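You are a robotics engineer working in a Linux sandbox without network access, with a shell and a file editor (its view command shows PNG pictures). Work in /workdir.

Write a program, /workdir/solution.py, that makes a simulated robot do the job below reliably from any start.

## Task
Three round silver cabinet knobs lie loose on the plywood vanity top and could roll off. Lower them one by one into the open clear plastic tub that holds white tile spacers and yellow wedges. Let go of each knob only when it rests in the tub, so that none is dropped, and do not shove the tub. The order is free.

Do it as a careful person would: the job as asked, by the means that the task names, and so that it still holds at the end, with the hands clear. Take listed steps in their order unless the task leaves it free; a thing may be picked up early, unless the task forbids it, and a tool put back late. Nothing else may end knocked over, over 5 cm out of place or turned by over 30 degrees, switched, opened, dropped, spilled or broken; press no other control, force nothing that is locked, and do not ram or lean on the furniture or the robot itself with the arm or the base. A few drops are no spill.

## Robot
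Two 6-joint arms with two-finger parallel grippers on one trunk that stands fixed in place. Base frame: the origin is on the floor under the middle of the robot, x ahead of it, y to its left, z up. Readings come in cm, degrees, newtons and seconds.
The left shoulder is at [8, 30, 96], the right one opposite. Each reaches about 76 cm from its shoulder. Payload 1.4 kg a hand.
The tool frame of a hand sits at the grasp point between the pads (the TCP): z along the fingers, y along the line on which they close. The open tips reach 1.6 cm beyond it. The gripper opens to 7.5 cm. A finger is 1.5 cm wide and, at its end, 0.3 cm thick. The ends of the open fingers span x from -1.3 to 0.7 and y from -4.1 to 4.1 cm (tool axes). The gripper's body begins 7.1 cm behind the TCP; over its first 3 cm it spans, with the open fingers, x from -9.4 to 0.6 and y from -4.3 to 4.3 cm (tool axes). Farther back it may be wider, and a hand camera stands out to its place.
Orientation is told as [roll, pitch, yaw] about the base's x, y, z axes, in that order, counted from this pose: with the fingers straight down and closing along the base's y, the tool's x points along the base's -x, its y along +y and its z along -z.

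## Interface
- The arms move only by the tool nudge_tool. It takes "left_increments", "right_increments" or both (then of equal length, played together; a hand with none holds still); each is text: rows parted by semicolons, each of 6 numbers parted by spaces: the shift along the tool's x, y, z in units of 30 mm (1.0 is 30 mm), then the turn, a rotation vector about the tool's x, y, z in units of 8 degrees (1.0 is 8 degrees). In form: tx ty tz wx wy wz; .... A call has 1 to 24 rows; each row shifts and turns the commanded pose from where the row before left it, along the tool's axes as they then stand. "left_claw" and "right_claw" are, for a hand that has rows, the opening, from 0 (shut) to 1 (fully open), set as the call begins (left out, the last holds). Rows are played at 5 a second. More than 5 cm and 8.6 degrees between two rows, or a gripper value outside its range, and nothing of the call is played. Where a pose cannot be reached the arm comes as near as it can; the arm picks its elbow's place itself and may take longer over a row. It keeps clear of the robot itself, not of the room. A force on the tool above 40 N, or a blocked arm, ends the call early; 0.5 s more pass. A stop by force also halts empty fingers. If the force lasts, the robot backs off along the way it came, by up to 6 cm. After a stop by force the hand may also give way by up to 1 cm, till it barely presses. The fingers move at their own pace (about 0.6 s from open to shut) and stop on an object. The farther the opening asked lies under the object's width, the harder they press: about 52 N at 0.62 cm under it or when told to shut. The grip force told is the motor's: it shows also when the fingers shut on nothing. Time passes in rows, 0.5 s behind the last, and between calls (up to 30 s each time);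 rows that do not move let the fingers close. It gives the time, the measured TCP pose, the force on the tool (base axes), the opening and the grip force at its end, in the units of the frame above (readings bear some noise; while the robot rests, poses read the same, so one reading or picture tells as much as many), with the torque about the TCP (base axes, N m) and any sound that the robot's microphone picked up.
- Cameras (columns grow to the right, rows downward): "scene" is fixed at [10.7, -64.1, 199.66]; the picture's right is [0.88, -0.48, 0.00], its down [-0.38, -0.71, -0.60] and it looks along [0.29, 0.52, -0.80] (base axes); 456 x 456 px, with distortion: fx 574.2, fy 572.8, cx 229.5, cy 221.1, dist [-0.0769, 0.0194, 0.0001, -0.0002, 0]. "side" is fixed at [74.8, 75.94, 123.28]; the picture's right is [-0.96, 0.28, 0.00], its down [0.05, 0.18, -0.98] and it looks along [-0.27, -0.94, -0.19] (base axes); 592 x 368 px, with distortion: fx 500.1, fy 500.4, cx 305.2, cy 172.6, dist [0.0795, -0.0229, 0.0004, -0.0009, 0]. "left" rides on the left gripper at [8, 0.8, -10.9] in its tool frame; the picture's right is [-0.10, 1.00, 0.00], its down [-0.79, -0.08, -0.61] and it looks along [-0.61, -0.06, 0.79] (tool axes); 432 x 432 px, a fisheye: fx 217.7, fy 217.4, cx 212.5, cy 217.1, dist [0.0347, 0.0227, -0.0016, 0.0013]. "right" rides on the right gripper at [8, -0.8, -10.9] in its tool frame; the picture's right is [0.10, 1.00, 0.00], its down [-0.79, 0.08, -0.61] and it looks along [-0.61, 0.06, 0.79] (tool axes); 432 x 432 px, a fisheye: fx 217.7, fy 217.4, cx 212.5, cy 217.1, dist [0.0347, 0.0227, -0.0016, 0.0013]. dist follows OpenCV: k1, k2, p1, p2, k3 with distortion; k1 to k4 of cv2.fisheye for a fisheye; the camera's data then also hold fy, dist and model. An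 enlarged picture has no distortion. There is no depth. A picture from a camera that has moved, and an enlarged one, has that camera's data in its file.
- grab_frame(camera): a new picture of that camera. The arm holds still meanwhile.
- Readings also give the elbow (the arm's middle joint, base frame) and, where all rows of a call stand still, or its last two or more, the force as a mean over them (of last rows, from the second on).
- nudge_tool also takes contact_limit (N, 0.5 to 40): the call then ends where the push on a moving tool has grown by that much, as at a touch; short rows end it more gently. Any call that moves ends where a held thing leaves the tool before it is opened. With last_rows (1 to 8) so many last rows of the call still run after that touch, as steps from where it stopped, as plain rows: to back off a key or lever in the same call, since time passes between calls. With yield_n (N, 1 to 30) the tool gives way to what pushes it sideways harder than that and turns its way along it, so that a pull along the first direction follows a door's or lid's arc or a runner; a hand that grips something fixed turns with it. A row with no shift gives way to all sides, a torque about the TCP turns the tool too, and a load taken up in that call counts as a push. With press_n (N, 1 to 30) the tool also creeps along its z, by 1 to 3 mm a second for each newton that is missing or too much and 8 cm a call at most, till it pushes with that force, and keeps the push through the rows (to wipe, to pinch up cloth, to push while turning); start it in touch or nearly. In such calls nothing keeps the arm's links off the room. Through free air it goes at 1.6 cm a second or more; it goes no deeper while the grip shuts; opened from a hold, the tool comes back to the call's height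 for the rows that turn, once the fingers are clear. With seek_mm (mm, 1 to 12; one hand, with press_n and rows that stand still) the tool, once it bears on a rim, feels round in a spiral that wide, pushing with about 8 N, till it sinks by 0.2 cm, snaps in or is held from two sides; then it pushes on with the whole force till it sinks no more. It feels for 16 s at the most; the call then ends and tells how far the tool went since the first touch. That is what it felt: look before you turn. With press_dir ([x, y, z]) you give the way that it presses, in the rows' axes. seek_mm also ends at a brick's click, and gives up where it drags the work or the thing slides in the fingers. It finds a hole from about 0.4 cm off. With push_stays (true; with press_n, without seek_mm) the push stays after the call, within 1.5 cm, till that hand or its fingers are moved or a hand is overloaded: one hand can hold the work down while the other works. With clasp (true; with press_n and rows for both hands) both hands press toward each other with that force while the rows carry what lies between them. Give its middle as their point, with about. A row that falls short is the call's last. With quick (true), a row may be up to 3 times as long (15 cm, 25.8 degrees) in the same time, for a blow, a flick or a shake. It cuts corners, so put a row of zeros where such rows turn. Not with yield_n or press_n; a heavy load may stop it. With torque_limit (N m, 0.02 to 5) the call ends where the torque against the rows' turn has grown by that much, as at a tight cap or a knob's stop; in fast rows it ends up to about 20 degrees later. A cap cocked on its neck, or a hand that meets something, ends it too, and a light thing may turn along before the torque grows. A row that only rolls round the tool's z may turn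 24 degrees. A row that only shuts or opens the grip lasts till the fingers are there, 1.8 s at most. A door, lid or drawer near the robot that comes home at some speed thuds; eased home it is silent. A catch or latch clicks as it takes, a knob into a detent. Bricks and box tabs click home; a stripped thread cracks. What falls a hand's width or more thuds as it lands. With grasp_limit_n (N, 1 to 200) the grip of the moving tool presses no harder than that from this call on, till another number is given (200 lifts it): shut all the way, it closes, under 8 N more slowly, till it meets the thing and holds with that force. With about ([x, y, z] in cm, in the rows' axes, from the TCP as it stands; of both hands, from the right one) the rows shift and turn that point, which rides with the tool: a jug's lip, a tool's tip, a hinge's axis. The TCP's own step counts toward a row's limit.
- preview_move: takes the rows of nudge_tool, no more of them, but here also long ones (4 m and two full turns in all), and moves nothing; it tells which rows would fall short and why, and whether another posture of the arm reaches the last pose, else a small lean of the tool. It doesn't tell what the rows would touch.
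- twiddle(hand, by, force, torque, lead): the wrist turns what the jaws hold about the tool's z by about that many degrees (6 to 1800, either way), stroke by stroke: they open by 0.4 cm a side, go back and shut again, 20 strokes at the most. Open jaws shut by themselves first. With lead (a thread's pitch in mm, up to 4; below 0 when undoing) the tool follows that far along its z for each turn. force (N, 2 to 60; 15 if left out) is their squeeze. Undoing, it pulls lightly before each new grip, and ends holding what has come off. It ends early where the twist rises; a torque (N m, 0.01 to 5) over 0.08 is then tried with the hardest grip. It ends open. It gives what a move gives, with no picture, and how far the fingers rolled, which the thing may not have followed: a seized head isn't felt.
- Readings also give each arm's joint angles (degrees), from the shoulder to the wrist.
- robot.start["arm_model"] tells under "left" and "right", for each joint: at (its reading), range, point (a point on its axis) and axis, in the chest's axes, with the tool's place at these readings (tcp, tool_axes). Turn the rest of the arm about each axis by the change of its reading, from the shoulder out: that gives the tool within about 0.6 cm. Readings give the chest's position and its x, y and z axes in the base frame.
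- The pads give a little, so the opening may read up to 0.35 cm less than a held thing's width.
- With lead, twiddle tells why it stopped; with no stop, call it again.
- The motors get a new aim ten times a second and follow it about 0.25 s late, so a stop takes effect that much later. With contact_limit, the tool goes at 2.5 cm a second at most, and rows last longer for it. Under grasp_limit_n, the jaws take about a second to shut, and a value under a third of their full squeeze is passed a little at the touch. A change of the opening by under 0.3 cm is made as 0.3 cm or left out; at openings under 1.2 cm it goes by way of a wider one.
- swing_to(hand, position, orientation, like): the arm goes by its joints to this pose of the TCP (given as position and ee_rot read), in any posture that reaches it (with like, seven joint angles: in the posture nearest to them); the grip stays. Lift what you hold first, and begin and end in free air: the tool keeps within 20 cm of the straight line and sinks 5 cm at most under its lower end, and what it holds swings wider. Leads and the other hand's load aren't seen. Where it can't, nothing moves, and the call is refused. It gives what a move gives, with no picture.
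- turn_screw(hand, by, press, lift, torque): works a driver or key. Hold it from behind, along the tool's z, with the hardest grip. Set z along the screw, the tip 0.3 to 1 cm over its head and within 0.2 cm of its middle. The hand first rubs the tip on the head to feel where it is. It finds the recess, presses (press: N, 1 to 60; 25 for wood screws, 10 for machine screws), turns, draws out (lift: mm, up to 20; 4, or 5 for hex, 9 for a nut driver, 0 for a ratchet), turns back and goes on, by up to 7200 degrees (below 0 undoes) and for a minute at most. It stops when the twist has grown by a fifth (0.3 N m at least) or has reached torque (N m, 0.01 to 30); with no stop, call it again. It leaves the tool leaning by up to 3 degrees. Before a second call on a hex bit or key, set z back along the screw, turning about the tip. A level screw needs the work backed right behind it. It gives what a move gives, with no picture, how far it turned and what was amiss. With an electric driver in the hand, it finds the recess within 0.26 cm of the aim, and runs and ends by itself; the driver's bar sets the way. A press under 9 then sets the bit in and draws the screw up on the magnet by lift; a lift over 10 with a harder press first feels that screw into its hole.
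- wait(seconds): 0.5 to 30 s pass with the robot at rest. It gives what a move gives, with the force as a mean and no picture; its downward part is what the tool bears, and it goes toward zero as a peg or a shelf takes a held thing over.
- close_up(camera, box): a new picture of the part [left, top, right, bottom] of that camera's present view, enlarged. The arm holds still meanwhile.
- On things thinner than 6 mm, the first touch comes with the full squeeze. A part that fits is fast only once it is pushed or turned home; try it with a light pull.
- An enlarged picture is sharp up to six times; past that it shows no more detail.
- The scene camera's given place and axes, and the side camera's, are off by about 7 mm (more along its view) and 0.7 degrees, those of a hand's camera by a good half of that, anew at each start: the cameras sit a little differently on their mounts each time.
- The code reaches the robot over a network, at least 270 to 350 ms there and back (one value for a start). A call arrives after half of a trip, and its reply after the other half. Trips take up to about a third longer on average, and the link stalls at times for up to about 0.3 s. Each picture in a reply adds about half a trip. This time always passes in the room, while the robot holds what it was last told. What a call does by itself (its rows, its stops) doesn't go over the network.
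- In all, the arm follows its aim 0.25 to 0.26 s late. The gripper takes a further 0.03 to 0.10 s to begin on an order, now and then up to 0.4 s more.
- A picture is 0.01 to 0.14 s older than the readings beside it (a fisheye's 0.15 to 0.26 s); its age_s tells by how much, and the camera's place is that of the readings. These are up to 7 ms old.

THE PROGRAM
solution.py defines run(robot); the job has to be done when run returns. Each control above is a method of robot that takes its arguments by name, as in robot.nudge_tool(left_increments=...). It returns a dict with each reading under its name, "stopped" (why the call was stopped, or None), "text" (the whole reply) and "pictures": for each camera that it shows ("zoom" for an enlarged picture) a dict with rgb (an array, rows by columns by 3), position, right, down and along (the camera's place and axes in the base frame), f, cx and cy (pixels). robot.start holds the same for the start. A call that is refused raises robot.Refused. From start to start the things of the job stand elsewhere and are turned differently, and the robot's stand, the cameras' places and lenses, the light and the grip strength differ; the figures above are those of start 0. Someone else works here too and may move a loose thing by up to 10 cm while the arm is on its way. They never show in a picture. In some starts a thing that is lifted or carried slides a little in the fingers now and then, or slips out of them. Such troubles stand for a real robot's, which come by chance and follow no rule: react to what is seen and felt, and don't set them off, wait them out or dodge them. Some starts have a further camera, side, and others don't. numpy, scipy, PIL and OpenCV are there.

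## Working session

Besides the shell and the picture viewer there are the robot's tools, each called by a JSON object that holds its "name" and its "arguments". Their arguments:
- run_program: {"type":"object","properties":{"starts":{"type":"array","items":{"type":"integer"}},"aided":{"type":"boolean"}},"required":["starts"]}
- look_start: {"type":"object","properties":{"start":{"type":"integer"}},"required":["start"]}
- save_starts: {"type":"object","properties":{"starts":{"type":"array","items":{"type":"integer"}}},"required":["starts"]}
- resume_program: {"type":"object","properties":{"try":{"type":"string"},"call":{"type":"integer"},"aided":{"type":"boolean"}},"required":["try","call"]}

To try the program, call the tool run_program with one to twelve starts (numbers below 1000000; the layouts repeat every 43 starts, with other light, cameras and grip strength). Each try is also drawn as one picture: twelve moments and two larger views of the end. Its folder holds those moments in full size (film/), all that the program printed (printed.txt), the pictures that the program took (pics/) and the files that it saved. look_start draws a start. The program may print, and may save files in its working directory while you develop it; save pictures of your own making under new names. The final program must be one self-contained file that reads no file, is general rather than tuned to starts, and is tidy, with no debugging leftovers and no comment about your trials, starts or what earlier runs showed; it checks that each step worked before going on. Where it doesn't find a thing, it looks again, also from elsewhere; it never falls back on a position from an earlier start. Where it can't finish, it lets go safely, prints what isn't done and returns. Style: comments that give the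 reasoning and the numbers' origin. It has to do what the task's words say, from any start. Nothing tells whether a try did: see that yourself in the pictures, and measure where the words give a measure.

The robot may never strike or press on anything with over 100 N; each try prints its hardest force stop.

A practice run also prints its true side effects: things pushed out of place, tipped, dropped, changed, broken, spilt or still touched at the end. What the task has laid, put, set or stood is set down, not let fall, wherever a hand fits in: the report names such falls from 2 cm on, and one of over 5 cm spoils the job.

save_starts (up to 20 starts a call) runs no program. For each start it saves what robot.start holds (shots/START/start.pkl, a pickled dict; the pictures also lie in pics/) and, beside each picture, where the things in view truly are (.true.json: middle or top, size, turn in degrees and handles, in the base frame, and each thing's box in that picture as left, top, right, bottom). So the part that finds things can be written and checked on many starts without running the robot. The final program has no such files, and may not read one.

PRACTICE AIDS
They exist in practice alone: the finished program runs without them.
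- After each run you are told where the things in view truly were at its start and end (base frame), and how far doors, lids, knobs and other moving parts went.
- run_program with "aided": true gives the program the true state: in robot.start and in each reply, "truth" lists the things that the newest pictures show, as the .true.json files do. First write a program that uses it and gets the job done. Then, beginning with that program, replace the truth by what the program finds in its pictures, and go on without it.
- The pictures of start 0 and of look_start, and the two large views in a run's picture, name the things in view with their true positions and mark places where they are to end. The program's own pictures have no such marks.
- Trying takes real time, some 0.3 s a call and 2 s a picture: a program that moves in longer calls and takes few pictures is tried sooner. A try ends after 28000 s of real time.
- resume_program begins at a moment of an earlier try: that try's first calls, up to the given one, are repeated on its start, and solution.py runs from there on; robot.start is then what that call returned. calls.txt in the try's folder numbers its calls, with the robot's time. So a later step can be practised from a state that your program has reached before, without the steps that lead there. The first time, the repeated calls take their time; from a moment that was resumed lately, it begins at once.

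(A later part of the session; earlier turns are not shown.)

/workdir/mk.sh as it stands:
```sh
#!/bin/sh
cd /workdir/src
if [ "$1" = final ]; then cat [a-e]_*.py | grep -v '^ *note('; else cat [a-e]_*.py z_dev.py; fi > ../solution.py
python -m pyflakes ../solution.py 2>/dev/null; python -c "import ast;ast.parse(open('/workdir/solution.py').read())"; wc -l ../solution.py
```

```bash
cd /workdir; cat src/c_arm.py src/d_plan.py
```

```text
# ---------------------------------------------------------------------------------------- arms

SOFT_GRIP = 14  # N; if the pads miss the rim, a hard squeeze would shoot the knob away
FIRM_GRIP = 38  # N; the pads' corners alone hold the rim, so a jolt must not move it
SCENE_DOUBT = 3.5  # the scene camera's 7 mm and 0.7 degrees, some 130 cm away, plus the arm's own error
ARM_DOUBT = 1.5  # how far the arm's error changes from one posture to another
JOINT_MARGIN = 4  # degrees kept from the joints' stops
REACH_MARGIN = 0.5  # kept from full stretch, for the corrections that are still to come


class Setback(Exception):
    """A step did not work out; the job goes on from a fresh look."""


class Linkage:
    """An arm's joints in closed form: a turret, three hinges in one plane, a sideways swing and a roll."""

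    JOINTS = [0, 1, 3, 4, 5, 6]  # the third of the seven that are told never moves

    def __init__(self, model, chest):
        axis, point = np.array(model["axis"]), np.array(model["point"]) + chest
        hand = Pose(chest + model["tcp"], np.transpose(model["tool_axes"])) @ Pose(TIP, np.eye(3))
        wrist = point[6] + axis[6] * ((point[5] - point[6]) @ axis[6])
        ahead = np.cross(axis[1], UP)
        self.base = point[0]
        self.shoulder = (point[1] - self.base) @ ahead, point[1][2]
        self.lengths = np.linalg.norm(np.diff([point[1], point[3], point[4], wrist], axis=0), axis=1)
        self.wrist = hand.local(wrist)
        self.limits = np.array(model["range"])[self.JOINTS].T + [[JOINT_MARGIN], [-JOINT_MARGIN]]
        swing_sign = -(axis[5] @ ahead) * (hand.axes[:, 0] @ ahead)
        self.signs = np.sign([axis[0] @ UP, 1, 1, 1, swing_sign, axis[6] @ hand.axes[:, 2]])
        self.zero = np.zeros(6)
        self.zero = np.array(model["at"])[self.JOINTS] - self.solve(Pose.stack([hand]))[0][0]

    def solve(self, hands):
        """For each pose: the joint angles, the reach to spare, and points along the forearm and wrist."""
        wrist = hands.place(self.wrist)
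        x, y, z = np.moveaxis(hands.axes, -1, 0)
        ahead = unit((wrist - self.base) * [1, 1, 0])
        across = np.cross(UP, ahead)

        def along(pitch):
            return ahead * np.sin(pitch)[:, None] + UP * np.cos(pitch)[:, None]

        upper, fore, last = self.lengths
        pitch = np.arctan2(dot(z, ahead), z[:, 2]) % (2 * np.pi)
        link = along(pitch)
        hinge = wrist - last * link
        out, up = dot(hinge - self.base, ahead) - self.shoulder[0], hinge[:, 2] - self.shoulder[1]
        span = np.hypot(out, up)
        bend = np.arccos(np.clip((span**2 - upper**2 - fore**2) / (2 * upper * fore), -1, 1))
        lift = np.arctan2(out, up) - np.arctan2(fore * np.sin(bend), upper + fore * np.cos(bend))
        swing_axis = np.cross(across, link)
        swing = np.arcsin(np.clip(dot(z, across), -1, 1))
        roll = np.arctan2(-dot(y, swing_axis), dot(x, swing_axis))
        angles = np.c_[np.arctan2(ahead[:, 1], ahead[:, 0]), lift, bend, pitch - lift - bend, swing, roll]
        points = [hinge - back * along(lift + bend) for back in (0, 4, 8, 12, 16)]
        points += [wrist - 4 * link, wrist - 6 * swing_axis, wrist - 6 * swing_axis - 3 * link]
        return np.degrees(angles) * self.signs + self.zero, upper + fore - span, np.stack(points, axis=1)

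    def raised(self, hands, lift):
        """The poses lifted by the shoulder alone. Near full stretch a truly upright path would swing
        three joints by degrees for each centimetre, and their unequal lags make the hand jump."""
        ahead = unit((hands.place(self.wrist) - self.base) * [1, 1, 0])
        pivot = (self.base + self.shoulder[0] * ahead) * [1, 1, 0] + self.shoulder[1] * UP
        out, up = dot(hands.at - pivot, ahead), hands.at[..., 2] - self.shoulder[1]
        angle = np.arcsin(np.clip((up + lift) / np.hypot(out, up), -1, 1)) - np.arctan2(up, out)
        return Pose(pivot, spun(np.cross(ahead, UP) * angle[..., None])) @ hands.moved(-pivot)

    def within_stretch(self, hands):
        """The poses, leaning by up to 4 degrees more where the arm would else be too short."""
        axes = hands.axes.copy()
        for _ in range(8):
            short = self.solve(Pose(hands.at, axes))[1] < 0.15
            axes[short] = axes[short] @ turned("Y", -0.5)
        return Pose(hands.at, axes)


def hand_balls(opening, held=None):
    """The hand and its load as rows of x, y, z and radius, from the robot's description and pictures."""
    z = np.linspace(0, -8.7, 13)
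    near = np.interp(-z, [0, 2.9, 6.1, 8.7], [0, 0.25, 0.9, -0.1])
    far = np.interp(-z, [0, 4.1, 6.6], [-1.12, -4.9, -9.7])
    inner = np.full_like(z, opening / 2)
    outer = inner + np.interp(-z, [0, 2, 6.6], [0.3, 0.57, 2.2])
    edges = ((near, inner), (near, outer), (far, outer))
    fingers = [np.c_[x, side * y, z, 0 * z] for side in (1, -1) for x, y in edges]
    corners = list(itertools.product([-0.1], [-4.3, 0, 4.3], [-8.7, -9.7, -10.7, -11.7], [0]))
    body = list(itertools.product([-8.7, -5.2, -1.7], [-2.9, 0, 2.9], [-10.2], [1.6]))
    motor = [(-5.1, 0, z, 3) for z in (-12.6, -15.1, -17.6)]
    camera = [(x, 0, -13.7, 0.8) for x in (-0.7, 0.8, 2.3, 3.8, 5.3)] + [(7.7, y, -12.9, 1.6) for y in (-0.8, 0.8)]
    load = [] if held is None else [[*held.place(KNOB_MIDDLE), KNOB_RADIUS]]
    return np.vstack(fingers + [corners, body, motor, camera] + load)


class Camera:
    """One of the robot's cameras, as it stands."""

    def __init__(self, robot, name):
        self.robot, self.name = robot, name
        self.lens = robot.start["pictures"][name]

    def take(self, shot):
        return View(shot())

    def whole_view(self):
        return View(self.lens)

    def look(self):
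        return self.take(lambda: self.robot.grab_frame(camera=self.name)["pictures"][self.name])

    def close_up(self, point, radius):
        """An enlarged picture of what lies within the radius of the point."""
        view = self.whole_view()
        half = min(radius * view.scale(point), view.size.min() / 2 - 1)
        middle = np.clip(view.project(point), half, view.size - half)
        box = [int(edge) for edge in (*(middle - half), *(middle + half))]
        return self.take(lambda: self.robot.close_up(camera=self.name, box=box)["pictures"]["zoom"])


class Arm(Camera):
    """An arm with its hand camera. Its poses are the motors' readings, corrected by what it has seen."""

    def __init__(self, robot, name):
        super().__init__(robot, name)
        self.linkage = Linkage(robot.start["arm_model"][name], np.array(robot.start["chest position"]))
        self.offset, self.twist, self.doubt = np.zeros(3), np.eye(3), SCENE_DOUBT
        self.read(robot.start)
        self.command = self.reading
        self.told_mount = self.mount = self.reading.inverse() @ View(self.lens).pose
        self.held = None  # the pose in the hand of the knob that it grips
        # At the gate the hand is drawn back from the vanity; at home it is out of the scene camera's way too.
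        self.gate, self.home = self.outstretched(15, 23, 6.5, 5), self.outstretched(60, 24, 6.5, 5)

    def outstretched(self, outwards, length, height, tilt):
        heading = outwards * np.sign(self.linkage.base[1])
        x, y, _ = self.linkage.base + turned("Z", heading) @ [length, 0, 0]
        return Pose([x, y, TOP + height], aimed(heading, tilt))

    def read(self, reply):
        axes = Rotation.from_euler("xyz", reply[f"{self.name}_ee_rot"], degrees=True).as_matrix() @ DOWN
        self.reading = Pose(reply[f"{self.name}_position"] + axes @ TIP, axes)
        self.width = reply[f"{self.name}_gripper_width"]

    @property
    def hand(self):
        return Pose(self.reading.at + self.offset, self.reading.axes @ self.twist)

    @property
    def lead(self):
        """How far the command runs ahead of the soft joints."""
        return self.command.at - self.reading.at

    def as_read(self, hands):
        return Pose(hands.at - self.offset, hands.axes @ self.twist.T)

    def reaches(self, hands, margin=REACH_MARGIN):
        angles, spare, _ = self.linkage.solve(self.as_read(hands))
        low, high = self.linkage.limits
        off_own_arm = np.linalg.norm((hands.at - self.linkage.base)[:, :2], axis=1) > 19
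        return off_own_arm & (spare > margin) & np.all((angles > low) & (angles < high), axis=1)

    def balls(self, hands, shape):
        """Middles and radii of balls that cover the hand, given as its shape, and the forearm."""
        links = self.linkage.solve(self.as_read(hands))[2] + self.offset
        return np.hstack([hands.place(shape[:, :3]), links]), np.r_[shape[:, 3], [4.0] * links.shape[1]]

    def play(self, rows, **options):
        text = "; ".join(" ".join(f"{value:.5f}" for value in row) for row in rows)
        try:
            reply = self.robot.nudge_tool(**{f"{self.name}_increments": text}, **options)
        except self.robot.Refused as refusal:
            self.command = self.reading
            raise Setback(f"a move of the {self.name} arm was refused: {refusal}") from refusal
        self.read(reply)
        cut_short = reply["stopped"] or ("out of reach" in reply["text"] and "out of reach")
        if cut_short:
            self.command = self.reading
        # A knob is 1.6 cm wide at the least, and the pads give 0.35.
        if self.held is not None and (self.width < 0.9 or "left the tool" in str(cut_short)):
            self.held = None
            raise Setback("a knob slipped out of the fingers")
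        if cut_short:
            raise Setback(f"the {self.name} arm stopped: {cut_short}")

    def drive(self, command, step):
        """Lead the command along a line, a step and 4 degrees a row."""
        line = self.linkage.within_stretch(self.command.line_to(command, step, 4))
        tcp = Pose.stack([self.command, *line[1:]]) @ Pose(-TIP, np.eye(3))
        back = np.swapaxes(tcp.axes[:-1], 1, 2)
        shifts = (back @ np.diff(tcp.at, axis=0)[..., None])[..., 0]
        turns = Rotation.from_matrix(back @ tcp.axes[1:]).as_rotvec(degrees=True)
        self.command = line[-1]
        for rows in np.array_split(np.c_[shifts / 3, turns / 8], math.ceil(len(turns) / 24)):
            self.play(rows)

    def move(self, hand, step=1.0):
        """The command keeps its lead: upwards against the sag, and on short ways against friction too."""
        short = np.linalg.norm((hand.at - self.hand.at)[:2]) < 3
        command = self.as_read(hand).moved(short * self.lead * [1, 1, 0])
        self.drive(self.linkage.raised(command, max(self.lead[2], 0)), step)

    def shift(self, change):
        self.drive(self.linkage.raised(self.command.moved(change * [1, 1, 0]), change[2]), 0.5)

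    def settle(self, point, tolerance):
        """The soft joints stop short of the command, so lead it on until the hand is at the point."""
        for _ in range(5):
            error = point - self.hand.at
            # More than 2.5 cm of lead is no longer friction and sag: something is in the way.
            if np.linalg.norm(error) < tolerance or np.linalg.norm(self.lead + 0.8 * error) > 2.5:
                break
            self.shift(0.8 * error)

    def open(self, width):
        self.held = None
        self.play(np.zeros((2, 6)), **{f"{self.name}_claw": min(width / WIDEST, 1.0)})

    def shut(self, force):
        self.play(np.zeros((3, 6)), grasp_limit_n=force, **{f"{self.name}_claw": 0.0})

    def take(self, shot):
        """A picture is up to 0.26 s older than its camera's place, so it counts only once the arm rests."""
        for _ in range(4):
            picture, before = shot(), self.reading
            self.reading = View(picture).pose @ self.told_mount.inverse()
            if np.linalg.norm(self.reading.at - before.at) < 0.15:
                break
        return View(picture, self.hand @ self.mount)

    def whole_view(self):
        return View(self.lens, self.hand @ self.mount)

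    def find_fingers(self):
        """Measure the camera's place against the open fingertips; it is told up to 2 cm wrong."""
        shape = FingerShape(self.close_up(self.hand.place(FingerShape.middle), 5.5))
        fingers = shape.search([self.hand], 1.4, np.arange(0.88, 1.13, 0.02))[0]
        fingers, quality = shape.fit(fingers, (0.15, 0.1, 0.08), shift=1, tilt=0.01, turn=0.01)
        if quality < 0.4:  # 0.6 with all edges in sight, 0.15 by chance
            return False
        self.mount = fingers.inverse() @ shape.view.pose
        return True

    def learn(self, seen, expected=None):
        """Correct the hand's pose by a thing that rests on the vanity, and give the thing's own pose.

        The thing's height tells the hand's. If it stands, its slant tells the hand's slant. If it is
        expected at a place, the difference is put down to the hand, as far as that is in doubt; but
        a much greater one means that the thing has been moved."""
        if stands(seen):
            upright = spun(0.8 * np.cross(seen.axes[:, 2], UP))  # a part of it is the fit's own noise
            seen = seen.turned_about(self.hand.at, upright)
            self.twist = self.reading.axes.T @ upright @ self.hand.axes
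        thing = resting(seen)
        change = UP * (thing.at - seen.at)
        if expected is not None:
            aside = (expected.place(KNOB_MIDDLE) - thing.place(KNOB_MIDDLE)) * [1, 1, 0]
            if np.linalg.norm(aside) < self.doubt + 1:
                aside = limited(aside, self.doubt)
                thing, change, self.doubt = thing.moved(aside), change + aside, 0.0
        self.offset = self.offset + change
        return thing


# ---------------------------------------------------------------------------------------- planning

PICK_OPENING = 4.6  # 0.7 cm to spare on either side of a knob's head
PICK_HOVER = 6.0  # from this high the hand camera sees a knob well, and the fingers clear it by 3.5 cm
PICK_TILT = 40  # about what it takes to reach into the tub, so that the knob lands nearly level
RELEASE_OPENING = 3.8  # no wider, to keep off the tub's walls and the other knobs
RIM_HOVER = 3.0  # a knob crosses the tub's rim so high: the stretched arm sags by up to 1.4 cm
KNOB_SPACING = 3.7  # between knobs in the tub: a head's width and a finger
ROOMY = 2.5  # more clearance than this is worth nothing more
TIGHT = 0.1  # and less than this is no way to go
STROKE = 3.0  # a pushed knob stays on the pad for so long

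Plan = namedtuple("Plan", "hand hover score")
Push = namedtuple("Push", "axes way strokes score")


class Room:
    """What the hands have to keep clear of. The cloth and the mask are too low and far back to matter."""

    def __init__(self):
        self.tub = self.box = None
        self.loose = []  # knobs on the vanity
        self.stowed = []  # knobs in the tub, in its frame

    def inside_tub(self, points):
        """How far the points lie within the rim, seen from above."""
        if self.tub is None:
            return np.full(np.shape(points)[:-1], -np.inf)
        return -rounded_rectangle(self.tub.local(points)[..., :2], TUB_HALF, TUB_CORNER)

    def clearance(self, arm, hands, shape, taken=None):
        """For each pose, the smallest gap between the arm and anything but the knob to be taken."""
        points, radii = arm.balls(hands, shape)
        height = points[..., 2] - TOP
        inside = self.inside_tub(points)
        off_wall = np.maximum(inside - TUB_DRAFT * np.maximum(TUB_HEIGHT - height, 0), -inside - TUB_LIP)
        off_box = rounded_rectangle(self.box.local(points)[..., :2], BOX_HALF, 0.5)
        gaps = np.where(radii > 0, height, np.inf)  # the fingers are meant to come down to the top
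        for aside, top in ((off_wall, TUB_HEIGHT), (off_box, BOX_HEIGHT)):
            gaps = np.minimum(gaps, np.hypot(np.maximum(aside, 0), np.maximum(height - top, 0)))
        # Brushing a knob does less harm than touching the tub or the box, so 1.2 cm less will do.
        for knob in [knob for knob in self.loose if knob is not taken] + [self.tub @ knob for knob in self.stowed]:
            gaps = np.minimum(gaps, np.linalg.norm(points - knob.place(KNOB_MIDDLE), axis=-1) - KNOB_RADIUS + 1.2)
        return np.min(gaps - radii, axis=1)


def rate_descents(arm, room, hands, lift, shape, taken=None):
    """For each pose a hover above it, and the clearance on the way down; -inf if there is none."""
    hovers = arm.linkage.raised(hands, lift)
    usable = arm.reaches(hands) & arm.reaches(hovers)
    gaps = np.where(usable, ROOMY, -np.inf)
    for share in (0, 0.3, 0.65, 1):
        usable &= gaps > TIGHT
        if usable.any():
            on_the_way = hands[usable].towards(hovers[usable], share)
            gaps[usable] = np.minimum(gaps[usable], room.clearance(arm, on_the_way, shape, taken))
    return hovers, np.where(gaps > TIGHT, gaps, -np.inf)


def endwise(knob, axes=SQUARE):
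    """Whether hands with these axes close more along the knob's axis than across it."""
    return np.abs(axes[..., 1] @ knob.axes[:, 2]) > 0.66


def grip_point(knob, axes=SQUARE):
    """Where the pads take a knob: across its rim, or by its two flat ends. Anywhere else it tapers, and slips."""
    return np.where(endwise(knob, axes)[..., None], knob.place(KNOB_WAIST), knob.place(KNOB_RIM))


def grip_pose(knob, axes):
    """The hand with the knob between its pads. The tips go down to the vanity, or 1 cm under the grip.

    Seen from the side a finger ends in a square corner; the knob goes to the middle of its width."""
    point = grip_point(knob, axes)
    depth = np.minimum(point[..., 2:] - TOP, 1.0)
    fingers = axes[..., 2]
    ahead = np.clip(depth / np.tan(2 * np.arccos(-fingers[..., 2:])), -0.3, 0.3)
    return Pose(point - depth * UP - ahead * unit(fingers * [1, 1, 0]), axes)


def plan_pick(arm, room, knob, axes=None):
    """The best way for the arm to come down on a knob; with these axes, if any are given."""
    straight = bearing(knob.at - arm.linkage.base)
    turn, tilt = combinations(np.arange(-90, 91, 7.5), np.arange(10, 56, 2.5))
    costs = 0.005 * np.abs(turn) + 0.015 * np.abs(tilt - PICK_TILT) if axes is None else 0
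    hands = grip_pose(knob, aimed(straight + turn, tilt) if axes is None else axes[None])
    hovers, gaps = rate_descents(arm, room, hands, PICK_HOVER, hand_balls(PICK_OPENING), knob)
    # Closing askew on a lying knob would spin it away.
    across = np.abs(hands.axes[:, :, 1] @ knob.axes[:, 2])
    along = np.abs(np.cross(hands.axes[:, :, 1], UP) @ knob.axes[:, 2])
    scores = gaps - costs - 4 * np.minimum(across, along)
    best = scores.argmax()
    return Plan(hands[best], hovers[best], scores[best])


def plan_lookout(arm, room, hover, backs):
    """A pose at one of these distances behind the hover, where the doubt in the hand's place can do no harm."""
    back, lift, turn = combinations(backs, [0, 3, 6], [0, -40, 40])
    away = turned("Z", turn) @ unit(hover.axes[:, 2] * [-1, -1, 0])
    poses = Pose(hover.at + back[:, None] * away + np.outer(lift, UP), np.tile(hover.axes, (len(back), 1, 1)))
    gaps = room.clearance(arm, poses, hand_balls(arm.width, arm.held))
    enough = np.minimum(gaps, max(arm.doubt, ARM_DOUBT) + 0.7)
    return poses[np.argmax(np.where(arm.reaches(poses), enough, -np.inf))]


def plan_push(arm, taker, room, knob):
    """How the arm can slide a knob along the vanity, with the flat of a finger, to where the taker gets it."""
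    side = np.sign(taker.linkage.base[1] - arm.linkage.base[1])
    rest = copy.copy(room)
    rest.loose = [other for other in room.loose if other is not knob]
    # The front edge is not seen, but the box stands back from it, so its middle marks safe ground.
    nearest = min(knob.at[0] - 1, room.box.at[0] - 2)
    best = Push(None, None, 0, -np.inf)
    for heading in range(-45, 46, 15):
        way = side * turned("Z", heading)[:, 1]
        axes = aimed(heading, np.arange(15, 51, 5))
        gaps = np.full(len(axes), ROOMY)
        for strokes in range(7):
            pushed = knob.moved(strokes * STROKE * way)
            _, here = rate_descents(arm, rest, grip_pose(pushed, axes), PICK_HOVER, hand_balls(PICK_OPENING + 1))
            gaps = np.minimum(gaps, here)
            if pushed.at[0] < nearest or gaps.max() < best.score or np.isinf(gaps.max()):
                break
            # The knob may stop a centimetre short.
            score = min(gaps.max(), plan_pick(taker, rest, pushed.moved(-way)).score) - 0.1 * strokes
            if strokes and score > best.score:
                best = Push(axes[gaps.argmax()], way, strokes, score)
    return best


def support_height(spots):
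    """How high a knob first touches at spots in the tub's frame: on the highest point under its head."""
    under = turned("Z", np.arange(0, 360, 30)) @ [KNOB_WIDTH / 2, 0, 0]
    return fill_height(spots[..., None, :] + under).max(axis=-1)


def unsteadiness(spots):
    """How much a knob would upset the loose wedges, as a cost in cm of clearance.

    Neighbours slope opposite ways, so the steps between them grow towards the ends. A knob stands
    flat on a thick end, if it keeps off the edge. Over a thin end it pries the neighbours apart."""
    wedges = Pose.stack(wedge_poses())
    nearest = wedges[np.abs(spots[:, 1:2] - wedges.at[:, 1]).argmin(axis=1)]
    along, across, _ = np.einsum("ni,nij->jn", spots - nearest.at, nearest.axes)
    return np.where(along < 0, -0.3 * along, 0.12 * along * (np.abs(across) > 0.5))


# Spots on the wedges where a knob may be set down, in the tub's frame.
SPOTS = np.stack(combinations(np.arange(-3.75, 3.8, 0.75), np.arange(-4.8, 4.9, 0.8), [0.0]), axis=-1)
SPOTS[:, 2] = support_height(SPOTS)


def plan_drops(arm, room, held, spots):
    """For each of the spots, the best way to set down a knob that is held so."""
    turn, tilt = combinations(np.arange(-50, 51, 10), np.arange(25, 68, 1.5))
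    axes = aimed(bearing(room.tub.at - arm.linkage.base) + turn, tilt)
    knobs = Pose(np.zeros((len(axes), 3)), axes) @ held
    undersides = np.c_[knobs.place(KNOB_MIDDLE)[:, :2], lowest_point(knobs)]
    places = room.tub.place(spots)[:, None] - undersides
    hands = Pose(places.reshape(-1, 3), np.tile(axes, (len(spots), 1, 1)))
    lift = np.repeat(TUB_HEIGHT + RIM_HOVER - spots[:, 2], len(axes))
    hovers, gaps = rate_descents(arm, room, hands, lift, hand_balls(RELEASE_OPENING, held))
    # A knob that lands on an edge sinks flat when it is let go: the less of that, the better.
    slant = np.abs(np.degrees(np.arccos(np.clip(knobs.axes[:, 2, 2, None], -1, 1))) - KNOB_SLANTS).min(axis=1)
    # The hand's place in the tub is known to about 0.4 cm, so the first 0.7 cm of clearance count double.
    gaps = np.minimum(gaps, 2 * gaps - 0.7)
    # The last 1.5 cm of the arm's reach are the least steady.
    gaps -= 0.2 * np.clip(1.5 - arm.linkage.solve(arm.as_read(hands))[1], 0, 1)
    scores = gaps.reshape(len(spots), -1) - 0.003 * np.abs(turn) - 0.015 * slant - unsteadiness(spots)[:, None]
    for knob in room.stowed:
        scores -= crowding(spots, knob.place(KNOB_MIDDLE))[:, None]
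    best = np.arange(len(spots)) * len(axes) + scores.argmax(axis=1)
    return Plan(hands[best], hovers[best], scores.max(axis=1))


def crowding(one, other):
    return 1.5 * np.maximum(KNOB_SPACING - np.linalg.norm((one - other)[..., :2], axis=-1), 0)


def allot(ratings):
    """One of the SPOTS for each knob, given how each rates them, such that the worst off does best."""
    choices = combinations(*[np.argsort(-rating)[:60] for rating in ratings])
    scores = np.array([np.maximum(rating[spots], -9) for rating, spots in zip(ratings, choices)])
    worth = scores.min(axis=0) + 0.3 * scores.mean(axis=0)
    for one, other in itertools.combinations(choices, 2):
        worth -= crowding(SPOTS[one], SPOTS[other])
    return [spots[worth.argmax()] for spots in choices]


def plan_route(arm, room, goal):
    """Straight legs from the hand to the goal, by way of the gate or of poses above and behind the two."""
    start, shape = arm.hand, hand_balls(arm.width, arm.held)
    ends = Pose.stack([start, goal])
    lift, back, side, end = combinations([0, 2, 5, 9, 15], [0, 5, 10, 16, 22], [-6, 0, 6], [0, 1])
    outward = unit((ends.at - arm.linkage.base) * [1, 1, 0])[end]
    lift = lift + ends.at[:, 2].max() - ends.at[end, 2]
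    shifts = np.outer(lift, UP) - back[:, None] * outward + side[:, None] * np.cross(UP, outward)
    behind = Pose.stack([arm.gate, *ends[end].moved(shifts)])
    # Lifting by the shoulder alone takes no more reach than the end itself, however little that has to spare.
    lift, end = combinations([3, 6, 9, 12, 16, 22], [0, 1])
    above = arm.linkage.raised(ends[end], lift)
    vias = Pose.stack([*behind[arm.reaches(behind)], *above[arm.reaches(above, -1)]])
    usable = room.clearance(arm, vias, shape) > 1
    if arm.held is not None:  # a knob is not carried out over the floor
        usable &= vias.at[:, 0] > ends.at[:, 0].min() - 1
    nodes = Pose.stack([start, goal, *vias[usable]])
    wanted = 1.5 + max(arm.doubt, ARM_DOUBT)
    least = min(0.3, room.clearance(arm, ends, shape).min() - 0.1)
    spare = min(0.0, arm.linkage.solve(arm.as_read(ends))[1].min()) - 0.2

    def surcharge(one, other):
        leg = nodes[one].line_to(nodes[other], 1.0, 4)
        gaps = room.clearance(arm, leg, shape)
        if gaps.min() < least or not arm.reaches(leg, spare)[1:].all():
            return np.inf
        return 2 * np.sum(np.maximum(wanted - gaps, 0) ** 2)

    # Legs are costed by length and turn first, and for clearance only once the best route uses them.
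    costs = 3 + np.linalg.norm(nodes.at[:, None] - nodes.at, axis=-1) + 0.1 * nodes[:, None].angle_to(nodes)
    checked = set()
    while True:
        totals, following = dijkstra(costs, indices=1, return_predecessors=True)
        if not np.isfinite(totals[0]):
            raise Setback(f"the {arm.name} arm has no clear way")
        route = [0]
        while route[-1] != 1:
            route.append(following[route[-1]])
        fresh = set(zip(route, route[1:])) - checked
        if not fresh:
            return nodes[route[1:]]
        for one, other in fresh:
            costs[other, one] += surcharge(one, other)
        checked |= fresh
```

```bash
cd /workdir; cat src/e_job.py src/z_dev.py
```

```text
# ---------------------------------------------------------------------------------------- the job

KNOB_MATCH = 0.3  # a knob scores 0.4 to 0.65, the edges of other things up to 0.25
TUB_MATCH = 0.27  # 0.4 to 0.7 with all wedges in place; under 0.25 the fit may be a centimetre off
CREEP = 0.16  # three times the hand's scatter fore and aft; a touch of under 1 N slides it so far ahead
STALL = 1.6  # friction alone holds the hand up to 1 cm above its command
ROUNDS = 18  # three knobs, a push for each, and room for setbacks


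def apart(one, other):
    return np.linalg.norm((one.place(KNOB_MIDDLE) - other.place(KNOB_MIDDLE))[:2])


def on_pads(knob, slack=0.0):
    """Whether a knob, given in the hand's frame, lies where the pads take it, or within the slack of that.

    A standing knob's rim is only 0.4 cm up, where the pads' corners are 0.5 cm wide."""
    x, y, z = grip_point(knob)
    return x < slack - 0.13 and z < slack + 0.03 and x > z - 1.0 and abs(y) < 0.45


def right_width(knob, width):
    """Closed on that knob, the fingers read up to 0.35 cm too little; on its taper, still less."""
    return (KNOB_PROFILE[-1, 1] if endwise(knob) else KNOB_WIDTH) - 0.45 < width < KNOB_WIDTH + 0.25


class Job:
    def __init__(self, robot):
        self.scene = Camera(robot, "scene")
        self.arms = [Arm(robot, name) for name in ("left", "right")]
        self.room = Room()
        self.hidden = []  # the loose knobs that only a hand camera has seen
        self.visits = []  # the knobs that an arm has gone for, where they stood then

    @property
    def missing(self):
        return max(KNOB_COUNT - len(self.room.stowed) - len(self.room.loose), 0)

    def run(self):
        for _ in range(ROUNDS):
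            try:
                if self.room.box is None:
                    self.park()
                self.survey()
                arm, knob, push = self.choose()
                if arm is None:
                    break
                self.visits.append(copy.copy(knob))
                if push:
                    self.push(arm, knob, push)
                else:
                    self.pick(arm, knob)
                    self.stow(arm)
            except Setback as setback:
                print(f"Setback: {setback}.")
            finally:
                for arm in self.arms:
                    self.withdraw(arm)
        self.report()

    def report(self):
        print(f"{len(self.room.stowed)} of {KNOB_COUNT} knobs were set down in the tub.")
        for knob in self.room.loose:
            print(f"Not done: a knob is still on the vanity, at x {knob.at[0]:.0f}, y {knob.at[1]:.0f}.")
        if self.room.tub is None:
            print("Not done: the tub was not found.")
        elif self.missing:
            print("Not done: a knob is neither set down nor on the vanity. If it slipped, it may lie in the tub.")

    # Moving

    def park(self):
        for arm in self.arms:
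            measured = arm.find_fingers()
            # The hands start just in front of the vanity's edge and below it, so they rise first.
            for via in (arm.hand.moved(UP * (arm.gate.at - arm.hand.at)), arm.gate, arm.home):
                arm.move(via, step=3)
            if not measured:
                arm.find_fingers()
            note("mount", arm.name, measured, arm.mount.at - arm.told_mount.at)

    def travel(self, arm, goal):
        for via in plan_route(arm, self.room, goal):
            note("via", arm.name, via)
            arm.doubt = max(arm.doubt, min(ARM_DOUBT, arm.doubt + 0.1 * np.linalg.norm(via.at - arm.hand.at)))
            arm.move(via, step=3 if arm.held is None else 2)
            arm.settle(via.at, 0.8)

    def rise(self, arm, height):
        """Straight up, until the fingers and what they hold are so high over the vanity."""
        bottom = arm.hand.at[2] if arm.held is None else min(arm.hand.at[2], lowest_point(arm.hand @ arm.held))
        if bottom < TOP + height - 0.5:
            goal = arm.linkage.raised(arm.hand, TOP + height - bottom)
            arm.move(goal)
            arm.settle(goal.at, 0.8)

    def get_clear(self, arm):
        in_tub = self.room.inside_tub(arm.hand.at) > -2.5 and arm.hand.at[2] > TOP + 1
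        self.rise(arm, TUB_HEIGHT + RIM_HOVER if in_tub else PICK_HOVER)

    def withdraw(self, arm):
        for _ in range(3):
            try:
                if self.room.box is not None and np.linalg.norm(arm.hand.at - arm.home.at) > 6:
                    self.get_clear(arm)
                    self.travel(arm, arm.home)
                return
            except Setback as setback:
                print(f"Setback: {setback}.")

    # Finding things from afar

    def survey(self):
        """Find the box, the tub and the loose knobs; with the hand cameras what the scene camera lacks."""
        view = self.scene.look()
        rough, _ = find_box(view)
        box, quality = find_box(self.scene.close_up(rough.at + BOX_HEIGHT * UP, 14))
        if self.room.box is None or quality > 0.5:  # 0.7 to 0.9 with the whole lid in sight
            self.room.box = box
        note("box", box, quality)
        self.find_tub(self.scene, view)
        earlier, self.room.loose = self.room.loose, []
        self.find_knobs(self.scene, view)
        # A knob that the scene camera doesn't show stays on the list until a hand finds it gone.
        self.hidden = [knob for knob in earlier if self.is_new(knob, 4.5)][: self.missing]
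        self.room.loose += self.hidden
        for outwards, arm in itertools.product((-25, 10), self.arms):
            if self.room.tub is not None and not self.missing:
                return
            self.look_around(arm, outwards)

    def look_around(self, arm, outwards):
        """From high above the front edge, with the fingers out of its way, a hand camera sees all the top."""
        try:
            self.travel(arm, arm.outstretched(outwards, 36, 27, 46))
            view = arm.look()
            if self.room.tub is None:
                self.find_tub(arm, view)
            self.hidden += self.find_knobs(arm, view)
        except Setback as setback:
            print(f"Setback: {setback}.")
        self.withdraw(arm)

    def is_new(self, knob, distance):
        return all(apart(knob, other) > distance for other in self.room.loose)

    def find_tub(self, camera, view):
        known = self.room.tub
        guesses = guess_tub(view, known)
        if not guesses:
            return False
        near = camera.close_up(guesses[0].place(TubShape.middle), 11)
        tub, quality = match_tub(near, guesses, self.room.stowed, tilt=0.7)
        tub = on_vanity(near, tub, TubShape.middle)
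        note("tub", camera.name, tub, quality)
        # Knobs shift and hide the wedges, so the first sight holds unless the tub has clearly been moved.
        if known is None or not tub_stayed(view, known) or (quality > 0.4 and tub.angle_to(known) > 12):
            self.room.tub = tub
        return True

    def find_knobs(self, camera, view):
        """Check knob-like blobs in close-ups until no knob is missing; gives the new ones."""
        found = []
        guesses = [guess for guess in knob_candidates(view) if self.room.inside_tub(guess.at) < -TUB_LIP]
        for guess in guesses[:10]:
            # Even with all knobs in the tub, the likeliest blob is checked.
            if guess is not guesses[0] and not self.missing:
                break
            near = camera.close_up(guess.place(KNOB_MIDDLE), 7)
            if camera is self.scene:
                knob, quality = match_knob(near, attitudes(guess), 1.2)
                knob = on_vanity(near, knob, KNOB_MIDDLE)
            else:  # the hand's slant is in doubt, so the knob's size tells the range better
                knob, quality = match_knob(near, attitudes(guess), 1.2, (0.88, 1.0, 1.12))
                knob = resting(knob)
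            note("candidate", camera.name, knob, quality)
            new = self.is_new(knob, 2.5 if camera is self.scene else 5)
            if quality > KNOB_MATCH and new and self.room.inside_tub(knob.at) < 0:
                self.room.loose.append(knob)
                found.append(knob)
        return found

    # Deciding

    def ways(self):
        """For each loose knob: the arms and pushes that may serve, with their ratings of the spots."""
        model = Pose.standing(0, 0)
        held = grip_pose(model, aimed(0, PICK_TILT)).inverse() @ model
        drops = {arm: plan_drops(arm, self.room, held, SPOTS).score for arm in self.arms}

        def rating(score, taker):
            # Near a knob the hand knows the box and the tub only through the scene camera: 0.4 cm less well.
            return np.minimum(score - 0.4, drops[taker]) + 0.1 * (score - ROOMY)

        for knob in self.room.loose:
            ways = [(arm, None, rating(plan_pick(arm, self.room, knob).score, arm)) for arm in self.arms]
            if max(way[2].max() for way in ways) < 0.6:
                for arm, taker in itertools.permutations(self.arms):
                    push = plan_push(arm, taker, self.room, knob)
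                    ways.append((arm, push, rating(push.score, taker) - 0.2))
            note("ways", knob, [(way[0].name, way[1] and way[1].strokes, round(float(way[2].max()), 2)) for way in ways])
            if any(np.isfinite(way[2].max()) for way in ways):
                yield knob, ways

    def choose(self):
        """The next arm and knob, and the push if that knob first has to be brought into reach."""
        tasks = list(self.ways()) if self.room.tub is not None and self.room.loose else []
        if not tasks:
            return None, None, None
        tasks = tasks[:KNOB_COUNT]
        spots = allot([np.max([way[2] for way in ways], axis=0) for _, ways in tasks])
        choices = []
        for (knob, ways), spot in zip(tasks, spots):
            arm, push, _ = max(ways, key=lambda way: (way[2][spot], way[2].max()))
            # A knob that gave trouble waits, and far spots come first, so that no hand reaches over a knob.
            tries = sum(apart(knob, visit) < 2 for visit in self.visits)
            reach = np.linalg.norm(self.room.tub.place(SPOTS[spot]) - arm.linkage.base)
            note("task", knob, arm.name, push and push.strokes, SPOTS[spot], tries, reach)
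            choices.append(((-tries, push is not None, reach), (arm, knob, push)))
        return max(choices, key=lambda choice: choice[0])[1]

    # Taking a knob

    def match_near(self, arm, knob, reach):
        view = arm.close_up(knob.place(KNOB_MIDDLE), 2.2 + reach)
        seen, quality = match_knob(view, [knob], reach, 1 + np.linspace(-0.12, 0.12, 5))
        if quality < KNOB_MATCH + 0.05:
            # It may have rolled or toppled. Among so many guesses, chance matches score a little higher.
            other, score = match_knob(view, attitudes(knob), reach, (0.92, 1.0, 1.08))
            note("other", other, score, quality)
            seen, quality = max((seen, quality), (other, score - 0.05), key=by_score)
        note("sight", arm.name, seen, quality, arm.hand)
        if quality < KNOB_MATCH:
            self.room.loose.remove(knob)
            raise Setback("the knob is not where it was")
        return seen

    def sight_knob(self, arm, knob, reach):
        """Look at a knob on the vanity, and correct its pose and the hand's height and slant."""
        found = arm.learn(self.match_near(arm, knob, reach))
        knob.at, knob.axes = found.at, found.axes

    def align_with_scene(self, arm, knob):
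        """Find the hand's error by a knob that the scene camera has placed: the box and tub share it."""
        if knob in self.hidden:
            return
        seen = self.match_near(arm, knob, arm.doubt + 1)
        nearest = min(self.room.loose, key=lambda other: apart(other, seen))
        if apart(nearest, seen) > 2 and sum(apart(knob, visit) < 1 for visit in self.visits) == 1:
            # So great an error may as well be a knob that has been moved since.
            if match_knob(self.scene.close_up(nearest.place(KNOB_MIDDLE), 7), [nearest], 0.5)[1] < KNOB_MATCH:
                raise Setback("the knob may have been moved")
        arm.learn(seen, nearest)
        note("learnt", arm.offset, np.degrees(Rotation.from_matrix(arm.twist).as_rotvec()))
        for other in self.arms:
            if other.doubt == SCENE_DOUBT:
                other.offset, other.doubt = arm.offset * [1, 1, 0], 2.5

    def plan_pick(self, arm, knob, axes):
        plan = plan_pick(arm, self.room, knob, axes)
        note("pick", arm.name, plan.hand, plan.score)
        if not np.isfinite(plan.score):
            raise Setback("the knob is out of this arm's reach after all")
        return plan

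    def approach(self, arm, knob, axes=None):
        """Bring the open fingers down on either side of the knob."""
        arm.open(PICK_OPENING)
        hover = self.plan_pick(arm, knob, axes).hover
        lookout = plan_lookout(arm, self.room, hover, (0, 3, 6, 9))
        if not np.allclose(lookout.at, hover.at):
            self.travel(arm, lookout)
            self.align_with_scene(arm, knob)
        for attempt in range(3):
            plan = self.plan_pick(arm, knob, axes)
            if attempt and np.linalg.norm(plan.hover.at - arm.hand.at) < 3 and plan.hover.angle_to(arm.hand) < 10:
                break
            self.travel(arm, plan.hover)
            if attempt == 0:
                self.align_with_scene(arm, knob)
            self.sight_knob(arm, knob, arm.doubt + 2.5)
        # At half the height the tips are still above the knob, and its place is seen to a millimetre.
        self.hover_over(arm, knob, grip_pose(knob, plan.hand.axes).towards(plan.hover, 0.5))
        self.straddle(arm, knob, plan.hand.axes)

    def hover_over(self, arm, knob, goal):
        arm.move(goal)
        arm.settle(np.r_[goal.at[:2], arm.hand.at[2]], 0.25)
        self.sight_knob(arm, knob, 1.2)

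    def straddle(self, arm, knob, axes):
        """Set the fingertips down beside the knob. They don't slide on the vanity, so they aim from above it."""
        for _ in range(4):
            self.hover_over(arm, knob, arm.linkage.raised(grip_pose(knob, axes), 1.2))
            goal = grip_pose(knob, axes)
            arm.move(goal)
            arm.settle(goal.at, 0.22)
            self.sight_knob(arm, knob, 1.0)
            note("rim", grip_point(arm.hand.inverse() @ knob), arm.hand.at - grip_pose(knob, axes).at, arm.lead)
            if on_pads(arm.hand.inverse() @ knob):
                return
        raise Setback("the fingers did not get round the knob")

    def push(self, arm, knob, push):
        self.approach(arm, knob, push.axes)
        for stroke in range(push.strokes):
            if stroke:
                self.straddle(arm, knob, push.axes)
            arm.settle(arm.hand.at + 0.25 * UP, 0.15)  # or the fingertips would stick on the vanity
            touch = arm.hand.at + (PICK_OPENING - KNOB_WIDTH) / 2 * push.way
            goal = touch + STROKE * push.way
            arm.shift(goal - arm.hand.at)
            arm.settle(goal, 0.5)
            knob.at = knob.at + max((arm.hand.at - touch) @ push.way, 0) * push.way
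            self.sight_knob(arm, knob, 1.8)
        arm.move(grip_pose(knob, push.axes))

    def sight_held(self, arm):
        """Measure how the knob sits in the fingers; it may have slid, or swung square to the pads."""
        knob, closing = arm.hand @ arm.held, arm.hand.axes[:, 1]
        guesses = [knob]
        if endwise(arm.held):
            swing = np.cross(knob.axes[:, 2], closing) * np.sign(knob.axes[:, 2] @ closing)
            guesses.append(knob.turned_about(knob.place(KNOB_WAIST), spun(swing)))
        seen, quality = match_knob(arm.close_up(knob.place(KNOB_MIDDLE), 3.2), guesses, 0.8, (0.95, 1.0, 1.05))
        held = arm.hand.inverse() @ seen
        note("held", grip_point(held), np.degrees(np.arccos(seen.axes[:, 2] @ knob.axes[:, 2])), quality, arm.width)
        # The fingers hide part of the outline, so less of a match will do if it lies midway between them.
        if quality > 0.8 * KNOB_MATCH and abs(grip_point(held)[1]) < 0.3:
            arm.held = held

    def pick(self, arm, knob):
        self.approach(arm, knob)
        arm.shut(SOFT_GRIP)
        note("shut", arm.width)
        # The pads give 0.05 cm more under the firm grip. More than that, and a low rim is creeping off them.
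        least = arm.width - 0.09 if stands(knob) else 0

        def holds(held):
            return arm.width > least and right_width(held, arm.width)

        if holds(arm.hand.inverse() @ knob):
            arm.shut(FIRM_GRIP)
            note("shut", arm.width)
        if not holds(arm.hand.inverse() @ knob):
            arm.open(PICK_OPENING)
            raise Setback("the fingers did not close squarely on the knob")
        arm.held = arm.hand.inverse() @ knob
        self.room.loose.remove(knob)
        self.rise(arm, 2)
        self.sight_held(arm)
        if not holds(arm.held) or not on_pads(arm.held, 0.15):
            self.set_back(arm)
            raise Setback("the grip was too poor to carry the knob")

    # Setting it down

    def descend(self, arm, floor):
        """Lower the held knob until it bears on something, and tell its height over the floor then.

        The force readings are too coarse to feel a touch, and the stretched arm wavers up and down by
        half a centimetre. But fore and aft it is steady, until a touch bends the soft wrist."""
        ahead = unit(arm.hand.axes[:, 2] * [1, 1, 0])
        leads = []
        while True:
            gap = lowest_point(arm.hand @ arm.held) - floor
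            leads.append(arm.lead @ ahead)
            creep = np.median(leads) - leads[-1]
            note("lower", arm.hand.at, arm.lead, gap, creep)
            if gap < -2:  # deeper than the spacers give
                return np.inf
            # Where no touch is expected yet, it takes a clearer sign.
            if creep > CREEP * np.interp(gap, [0.2, 0.6], [1, 1.6]) or arm.lead[2] < -STALL:
                return gap
            arm.shift(-np.clip(gap / 3, 0.2, 1.0) * UP)

    def set_back(self, arm):
        """Put the held knob down on the vanity, straight below."""
        self.descend(arm, TOP)
        arm.open(PICK_OPENING)

    def sight_tub(self, arm):
        """Correct the hand's pose by the wedges, if they are seen well enough where they are expected."""
        seen, quality = match_tub(arm.look(), [self.room.tub], self.room.stowed, tilt=3)
        note("tub sight", seen, quality, self.room.tub, arm.hand, arm.doubt)
        reach = arm.doubt + 0.9  # the last sight may have been that much off too
        if quality < TUB_MATCH or np.linalg.norm(seen.at - self.room.tub.at) > reach:
            return False
        arm.doubt = reach
        self.room.tub = arm.learn(seen, self.room.tub)
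        note("learnt", arm.offset, np.degrees(Rotation.from_matrix(arm.twist).as_rotvec()))
        return True

    def choose_spot(self, arm, barred):
        rating = plan_drops(arm, self.room, arm.held, SPOTS).score
        for spot in barred:
            rating = rating - 0.5 * crowding(SPOTS, spot)
        others = [np.max([way[2] for way in ways], axis=0) for _, ways in self.ways()]
        if not np.isfinite(rating.max()):
            raise Setback("no spot in the tub is in reach")
        return SPOTS[allot([rating] + others[: KNOB_COUNT - 1])[0]]

    def plan_drop(self, arm, spot):
        """The best way to set the held knob down at the spot or next to it, and the height of its support."""
        near = SPOTS[np.linalg.norm((SPOTS - spot)[:, :2], axis=1) < 1.1]
        plans = plan_drops(arm, self.room, arm.held, near)
        best = np.argmax(plans.score - 0.8 * np.linalg.norm(near - spot, axis=1))
        note("drop", near[best], plans.hand[best], plans.hover[best], plans.score[best])
        if not np.isfinite(plans.score[best]):
            raise Setback("the spot in the tub is out of reach after all")
        return plans.hand[best], plans.hover[best], TOP + near[best][2]

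    def look_into_tub(self, arm, spot):
        """Right above the tub the camera looks past the wedges, so the hand first looks from short of it."""
        _, hover, _ = self.plan_drop(arm, spot)
        self.travel(arm, plan_lookout(arm, self.room, hover, (8, 6, 4, 0)))
        self.sight_held(arm)
        return self.sight_tub(arm)

    def lower_into_tub(self, arm, spot, tolerance):
        for attempt in range(3):
            goal, hover, floor = self.plan_drop(arm, spot)
            if attempt and np.linalg.norm(hover.at - arm.hand.at) < 1.5 and hover.angle_to(arm.hand) < 12:
                break
            self.travel(arm, hover)
            self.sight_tub(arm)
        for share in (0.9, 0.6, 0.35):
            via = goal.towards(hover, share)
            arm.move(via, step=0.7)
            arm.settle(np.r_[via.at[:2], arm.hand.at[2]], 0.25)
            if share < 0.9:
                self.sight_tub(arm)
        self.sight_held(arm)
        if self.descend(arm, floor) > tolerance:
            raise Setback("the knob did not come to rest on the wedges")

    def stow(self, arm):
        origin, barred = arm.linkage.raised(arm.hand, 3), []
        # The touch comes within 0.4 cm of the expected height, unless the wedges have been shifted.
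        for tolerance in (0.4, 0.55, 0.7, 0.85):
            try:
                barred.append(self.choose_spot(arm, barred))
                if self.look_into_tub(arm, barred[-1]):
                    barred[-1] = self.choose_spot(arm, barred[:-1])  # the hand's error is known better now
                elif len(barred) == 1 and not tub_stayed(self.scene.look(), self.room.tub):
                    raise Setback("the tub is not seen where it was")
                self.lower_into_tub(arm, barred[-1], tolerance)
                break
            except Setback as setback:
                if arm.held is None:
                    raise
                print(f"Setback: {setback}.")
            # Back where the knob came from, the arm is out of the cameras' way.
            self.get_clear(arm)
            self.travel(arm, origin)
            tub = self.room.tub
            if not self.find_tub(self.scene, self.scene.look()):
                self.find_tub(arm, arm.look())
            if self.room.tub is not tub:
                barred = []
        else:
            self.set_back(arm)
            raise Setback("the knob had to be set back on the vanity")
        knob = arm.hand @ arm.held
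        arm.open(RELEASE_OPENING)
        self.room.stowed.append(self.room.tub.inverse() @ knob)
        self.get_clear(arm)
        self.sight_stowed(arm, knob)
        note("look", self.scene.close_up(self.room.tub.at, 11) and 0)

    def sight_stowed(self, arm, knob):
        """See where the knob just released has settled, so that the next ones keep off it."""
        level = UP * (lowest_point(knob) - TOP)
        guesses = [guess.moved(level) for guess in attitudes(knob)]
        seen, quality = match_knob(arm.close_up(knob.place(KNOB_MIDDLE), 4), guesses, 1.2, (0.95, 1.0, 1.05))
        note("stowed", knob, seen, quality)
        if quality > KNOB_MATCH and apart(seen, knob) < 2.5:
            self.room.stowed[-1] = self.room.tub.inverse() @ seen


def run(robot):
    Job(robot).run()


import pickle as _pickle, traceback as _tb, time as _time, builtins as _bi
np.set_printoptions(precision=2, suppress=True, linewidth=200)
_LOG = []
_TXT = open("notes.txt", "w")
def _say(*a): _bi.print(*a, file=_TXT, flush=True)
def print(*a): _say(">>", *a); _bi.print(*a)
def _fmt(a):
    if isinstance(a, Pose):
        z = a.axes[:, 2]
        if z[2] > 0.9: return "<%s yaw%.0f ax%s>" % (a.at, bearing(a.axes[:, 0]), np.degrees(z[:2]).round(1))
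        return "<%s h%.0f t%.1f>" % (a.at, bearing(z), math.degrees(math.acos(np.clip(-z[2], -1, 1))))
    if isinstance(a, (float, np.floating)): return "%.2f" % a
    return str(a)
def note(*args):
    _LOG.append(("note", args[0], [(a.at.copy(), a.axes.copy()) if isinstance(a, Pose) else a for a in args[1:]]))
    _say("   ", *map(_fmt, args))
class _Spy:
    def __init__(self, robot):
        self._r, self.start, self.Refused, self.n = robot, robot.start, robot.Refused, 0
        _LOG.append(("start", {}, robot.start))
    def __getattr__(self, name):
        def call(**kw):
            r = getattr(self._r, name)(**kw); self.n += 1
            _LOG.append((name, kw, r))
            if r.get("pictures") and "truth" in r:
                _say("#%d" % self.n, kw.get("camera"), [(t["name"][:3], t["centre"], t.get("tilt") if "knob" in t["name"] else t.get("yaw")) for t in r["truth"] if "knob" in t["name"] or "tub" in t["name"]])
            elif r.get("pictures"): _say("#%d" % self.n, kw.get("camera"))
            odd = [l for l in r["text"].split("\n") if not l.startswith(("left_", "right_", "chest", "clock", "left joints allow", "right joints allow")) and l.strip()]
            if name == "nudge_tool" and (odd or r.get("stopped")): _say("#%d" % self.n, "TEXT", r.get("clock"), r.get("stopped"), odd)
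            return r
        return call
_run = run
def run(robot):
    try: _run(_Spy(robot))
    except Exception: print("CRASH", _tb.format_exc())
    finally: _pickle.dump(_LOG, open("log.pkl", "wb"))
```

```bash
cd /workdir; ./mk.sh; cat dev/pl.sh; cat dev/dist.py | head -40
```

```text
1627 ../solution.py
#!/bin/sh
# compact log: truth only when it changes; no candidates unless asked
python - "$@" <<'P'
import sys,re,glob
d=sorted(glob.glob('/workdir/runs/*'+sys.argv[1]))[-1]; skip=sys.argv[2].split(',') if len(sys.argv)>2 else ['candidate','option']
last=set(); n=''
for l in open(d+'/notes.txt'):
    l=l.rstrip()
    m=re.match(r'#(\d+) (scene|left|right|None)(.*)',l)
    if m:
        n=m.group(1); items=re.findall(r"\('(...)', \[(.*?)\], (.*?)\)",m.group(3)); new=[i for i in items if i not in last]
        last|=set(items)
        if new: print('  TRUE',' '.join('%s[%s]%s'%i for i in new))
        continue
    if 'TEXT' in l and ' None ["' in l and 'out of reach' not in l and 'sound' not in l and l.count('"')<=2 and "joints allow" in l and l.rstrip().endswith(']"]'): continue
    w=l.split()
    if w and w[0] in skip: continue
    print(n,re.sub(r' +',' ',l)[:210])
P
from replay import *
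import re
from scipy.optimize import linear_sum_assignment as lsa
for run in sys.argv[1:]:
    L=calls(run); first={}; last={}
    for e in L:
        T=e[2].get('truth') or []
        for n in ('levelling wedge','clear plastic tub','screw box','orange rag'):
            ts=[t for t in T if t['name']==n]
            if ts and len(ts)>=len(first.get(n,[])):
                if len(ts)>len(first.get(n,[])): first[n]=ts
                last[n]=ts
    out=[]
    for n in first:
        a=np.array([t['centre'] for t in first[n]]); b=np.array([t['centre'] for t in last[n]]); D=np.linalg.norm(a[:,None]-b,axis=-1); i,j=lsa(D)
        out.append(n.split()[-1]+' '+' '.join('%.1f/%d/%d'%(D[p,q],(last[n][q].get('yaw',0)-first[n][p].get('yaw',0)+180)%360-180,last[n][q].get('tilt',0)) for p,q in zip(i,j)))
    print(run,' | '.join(out))
```

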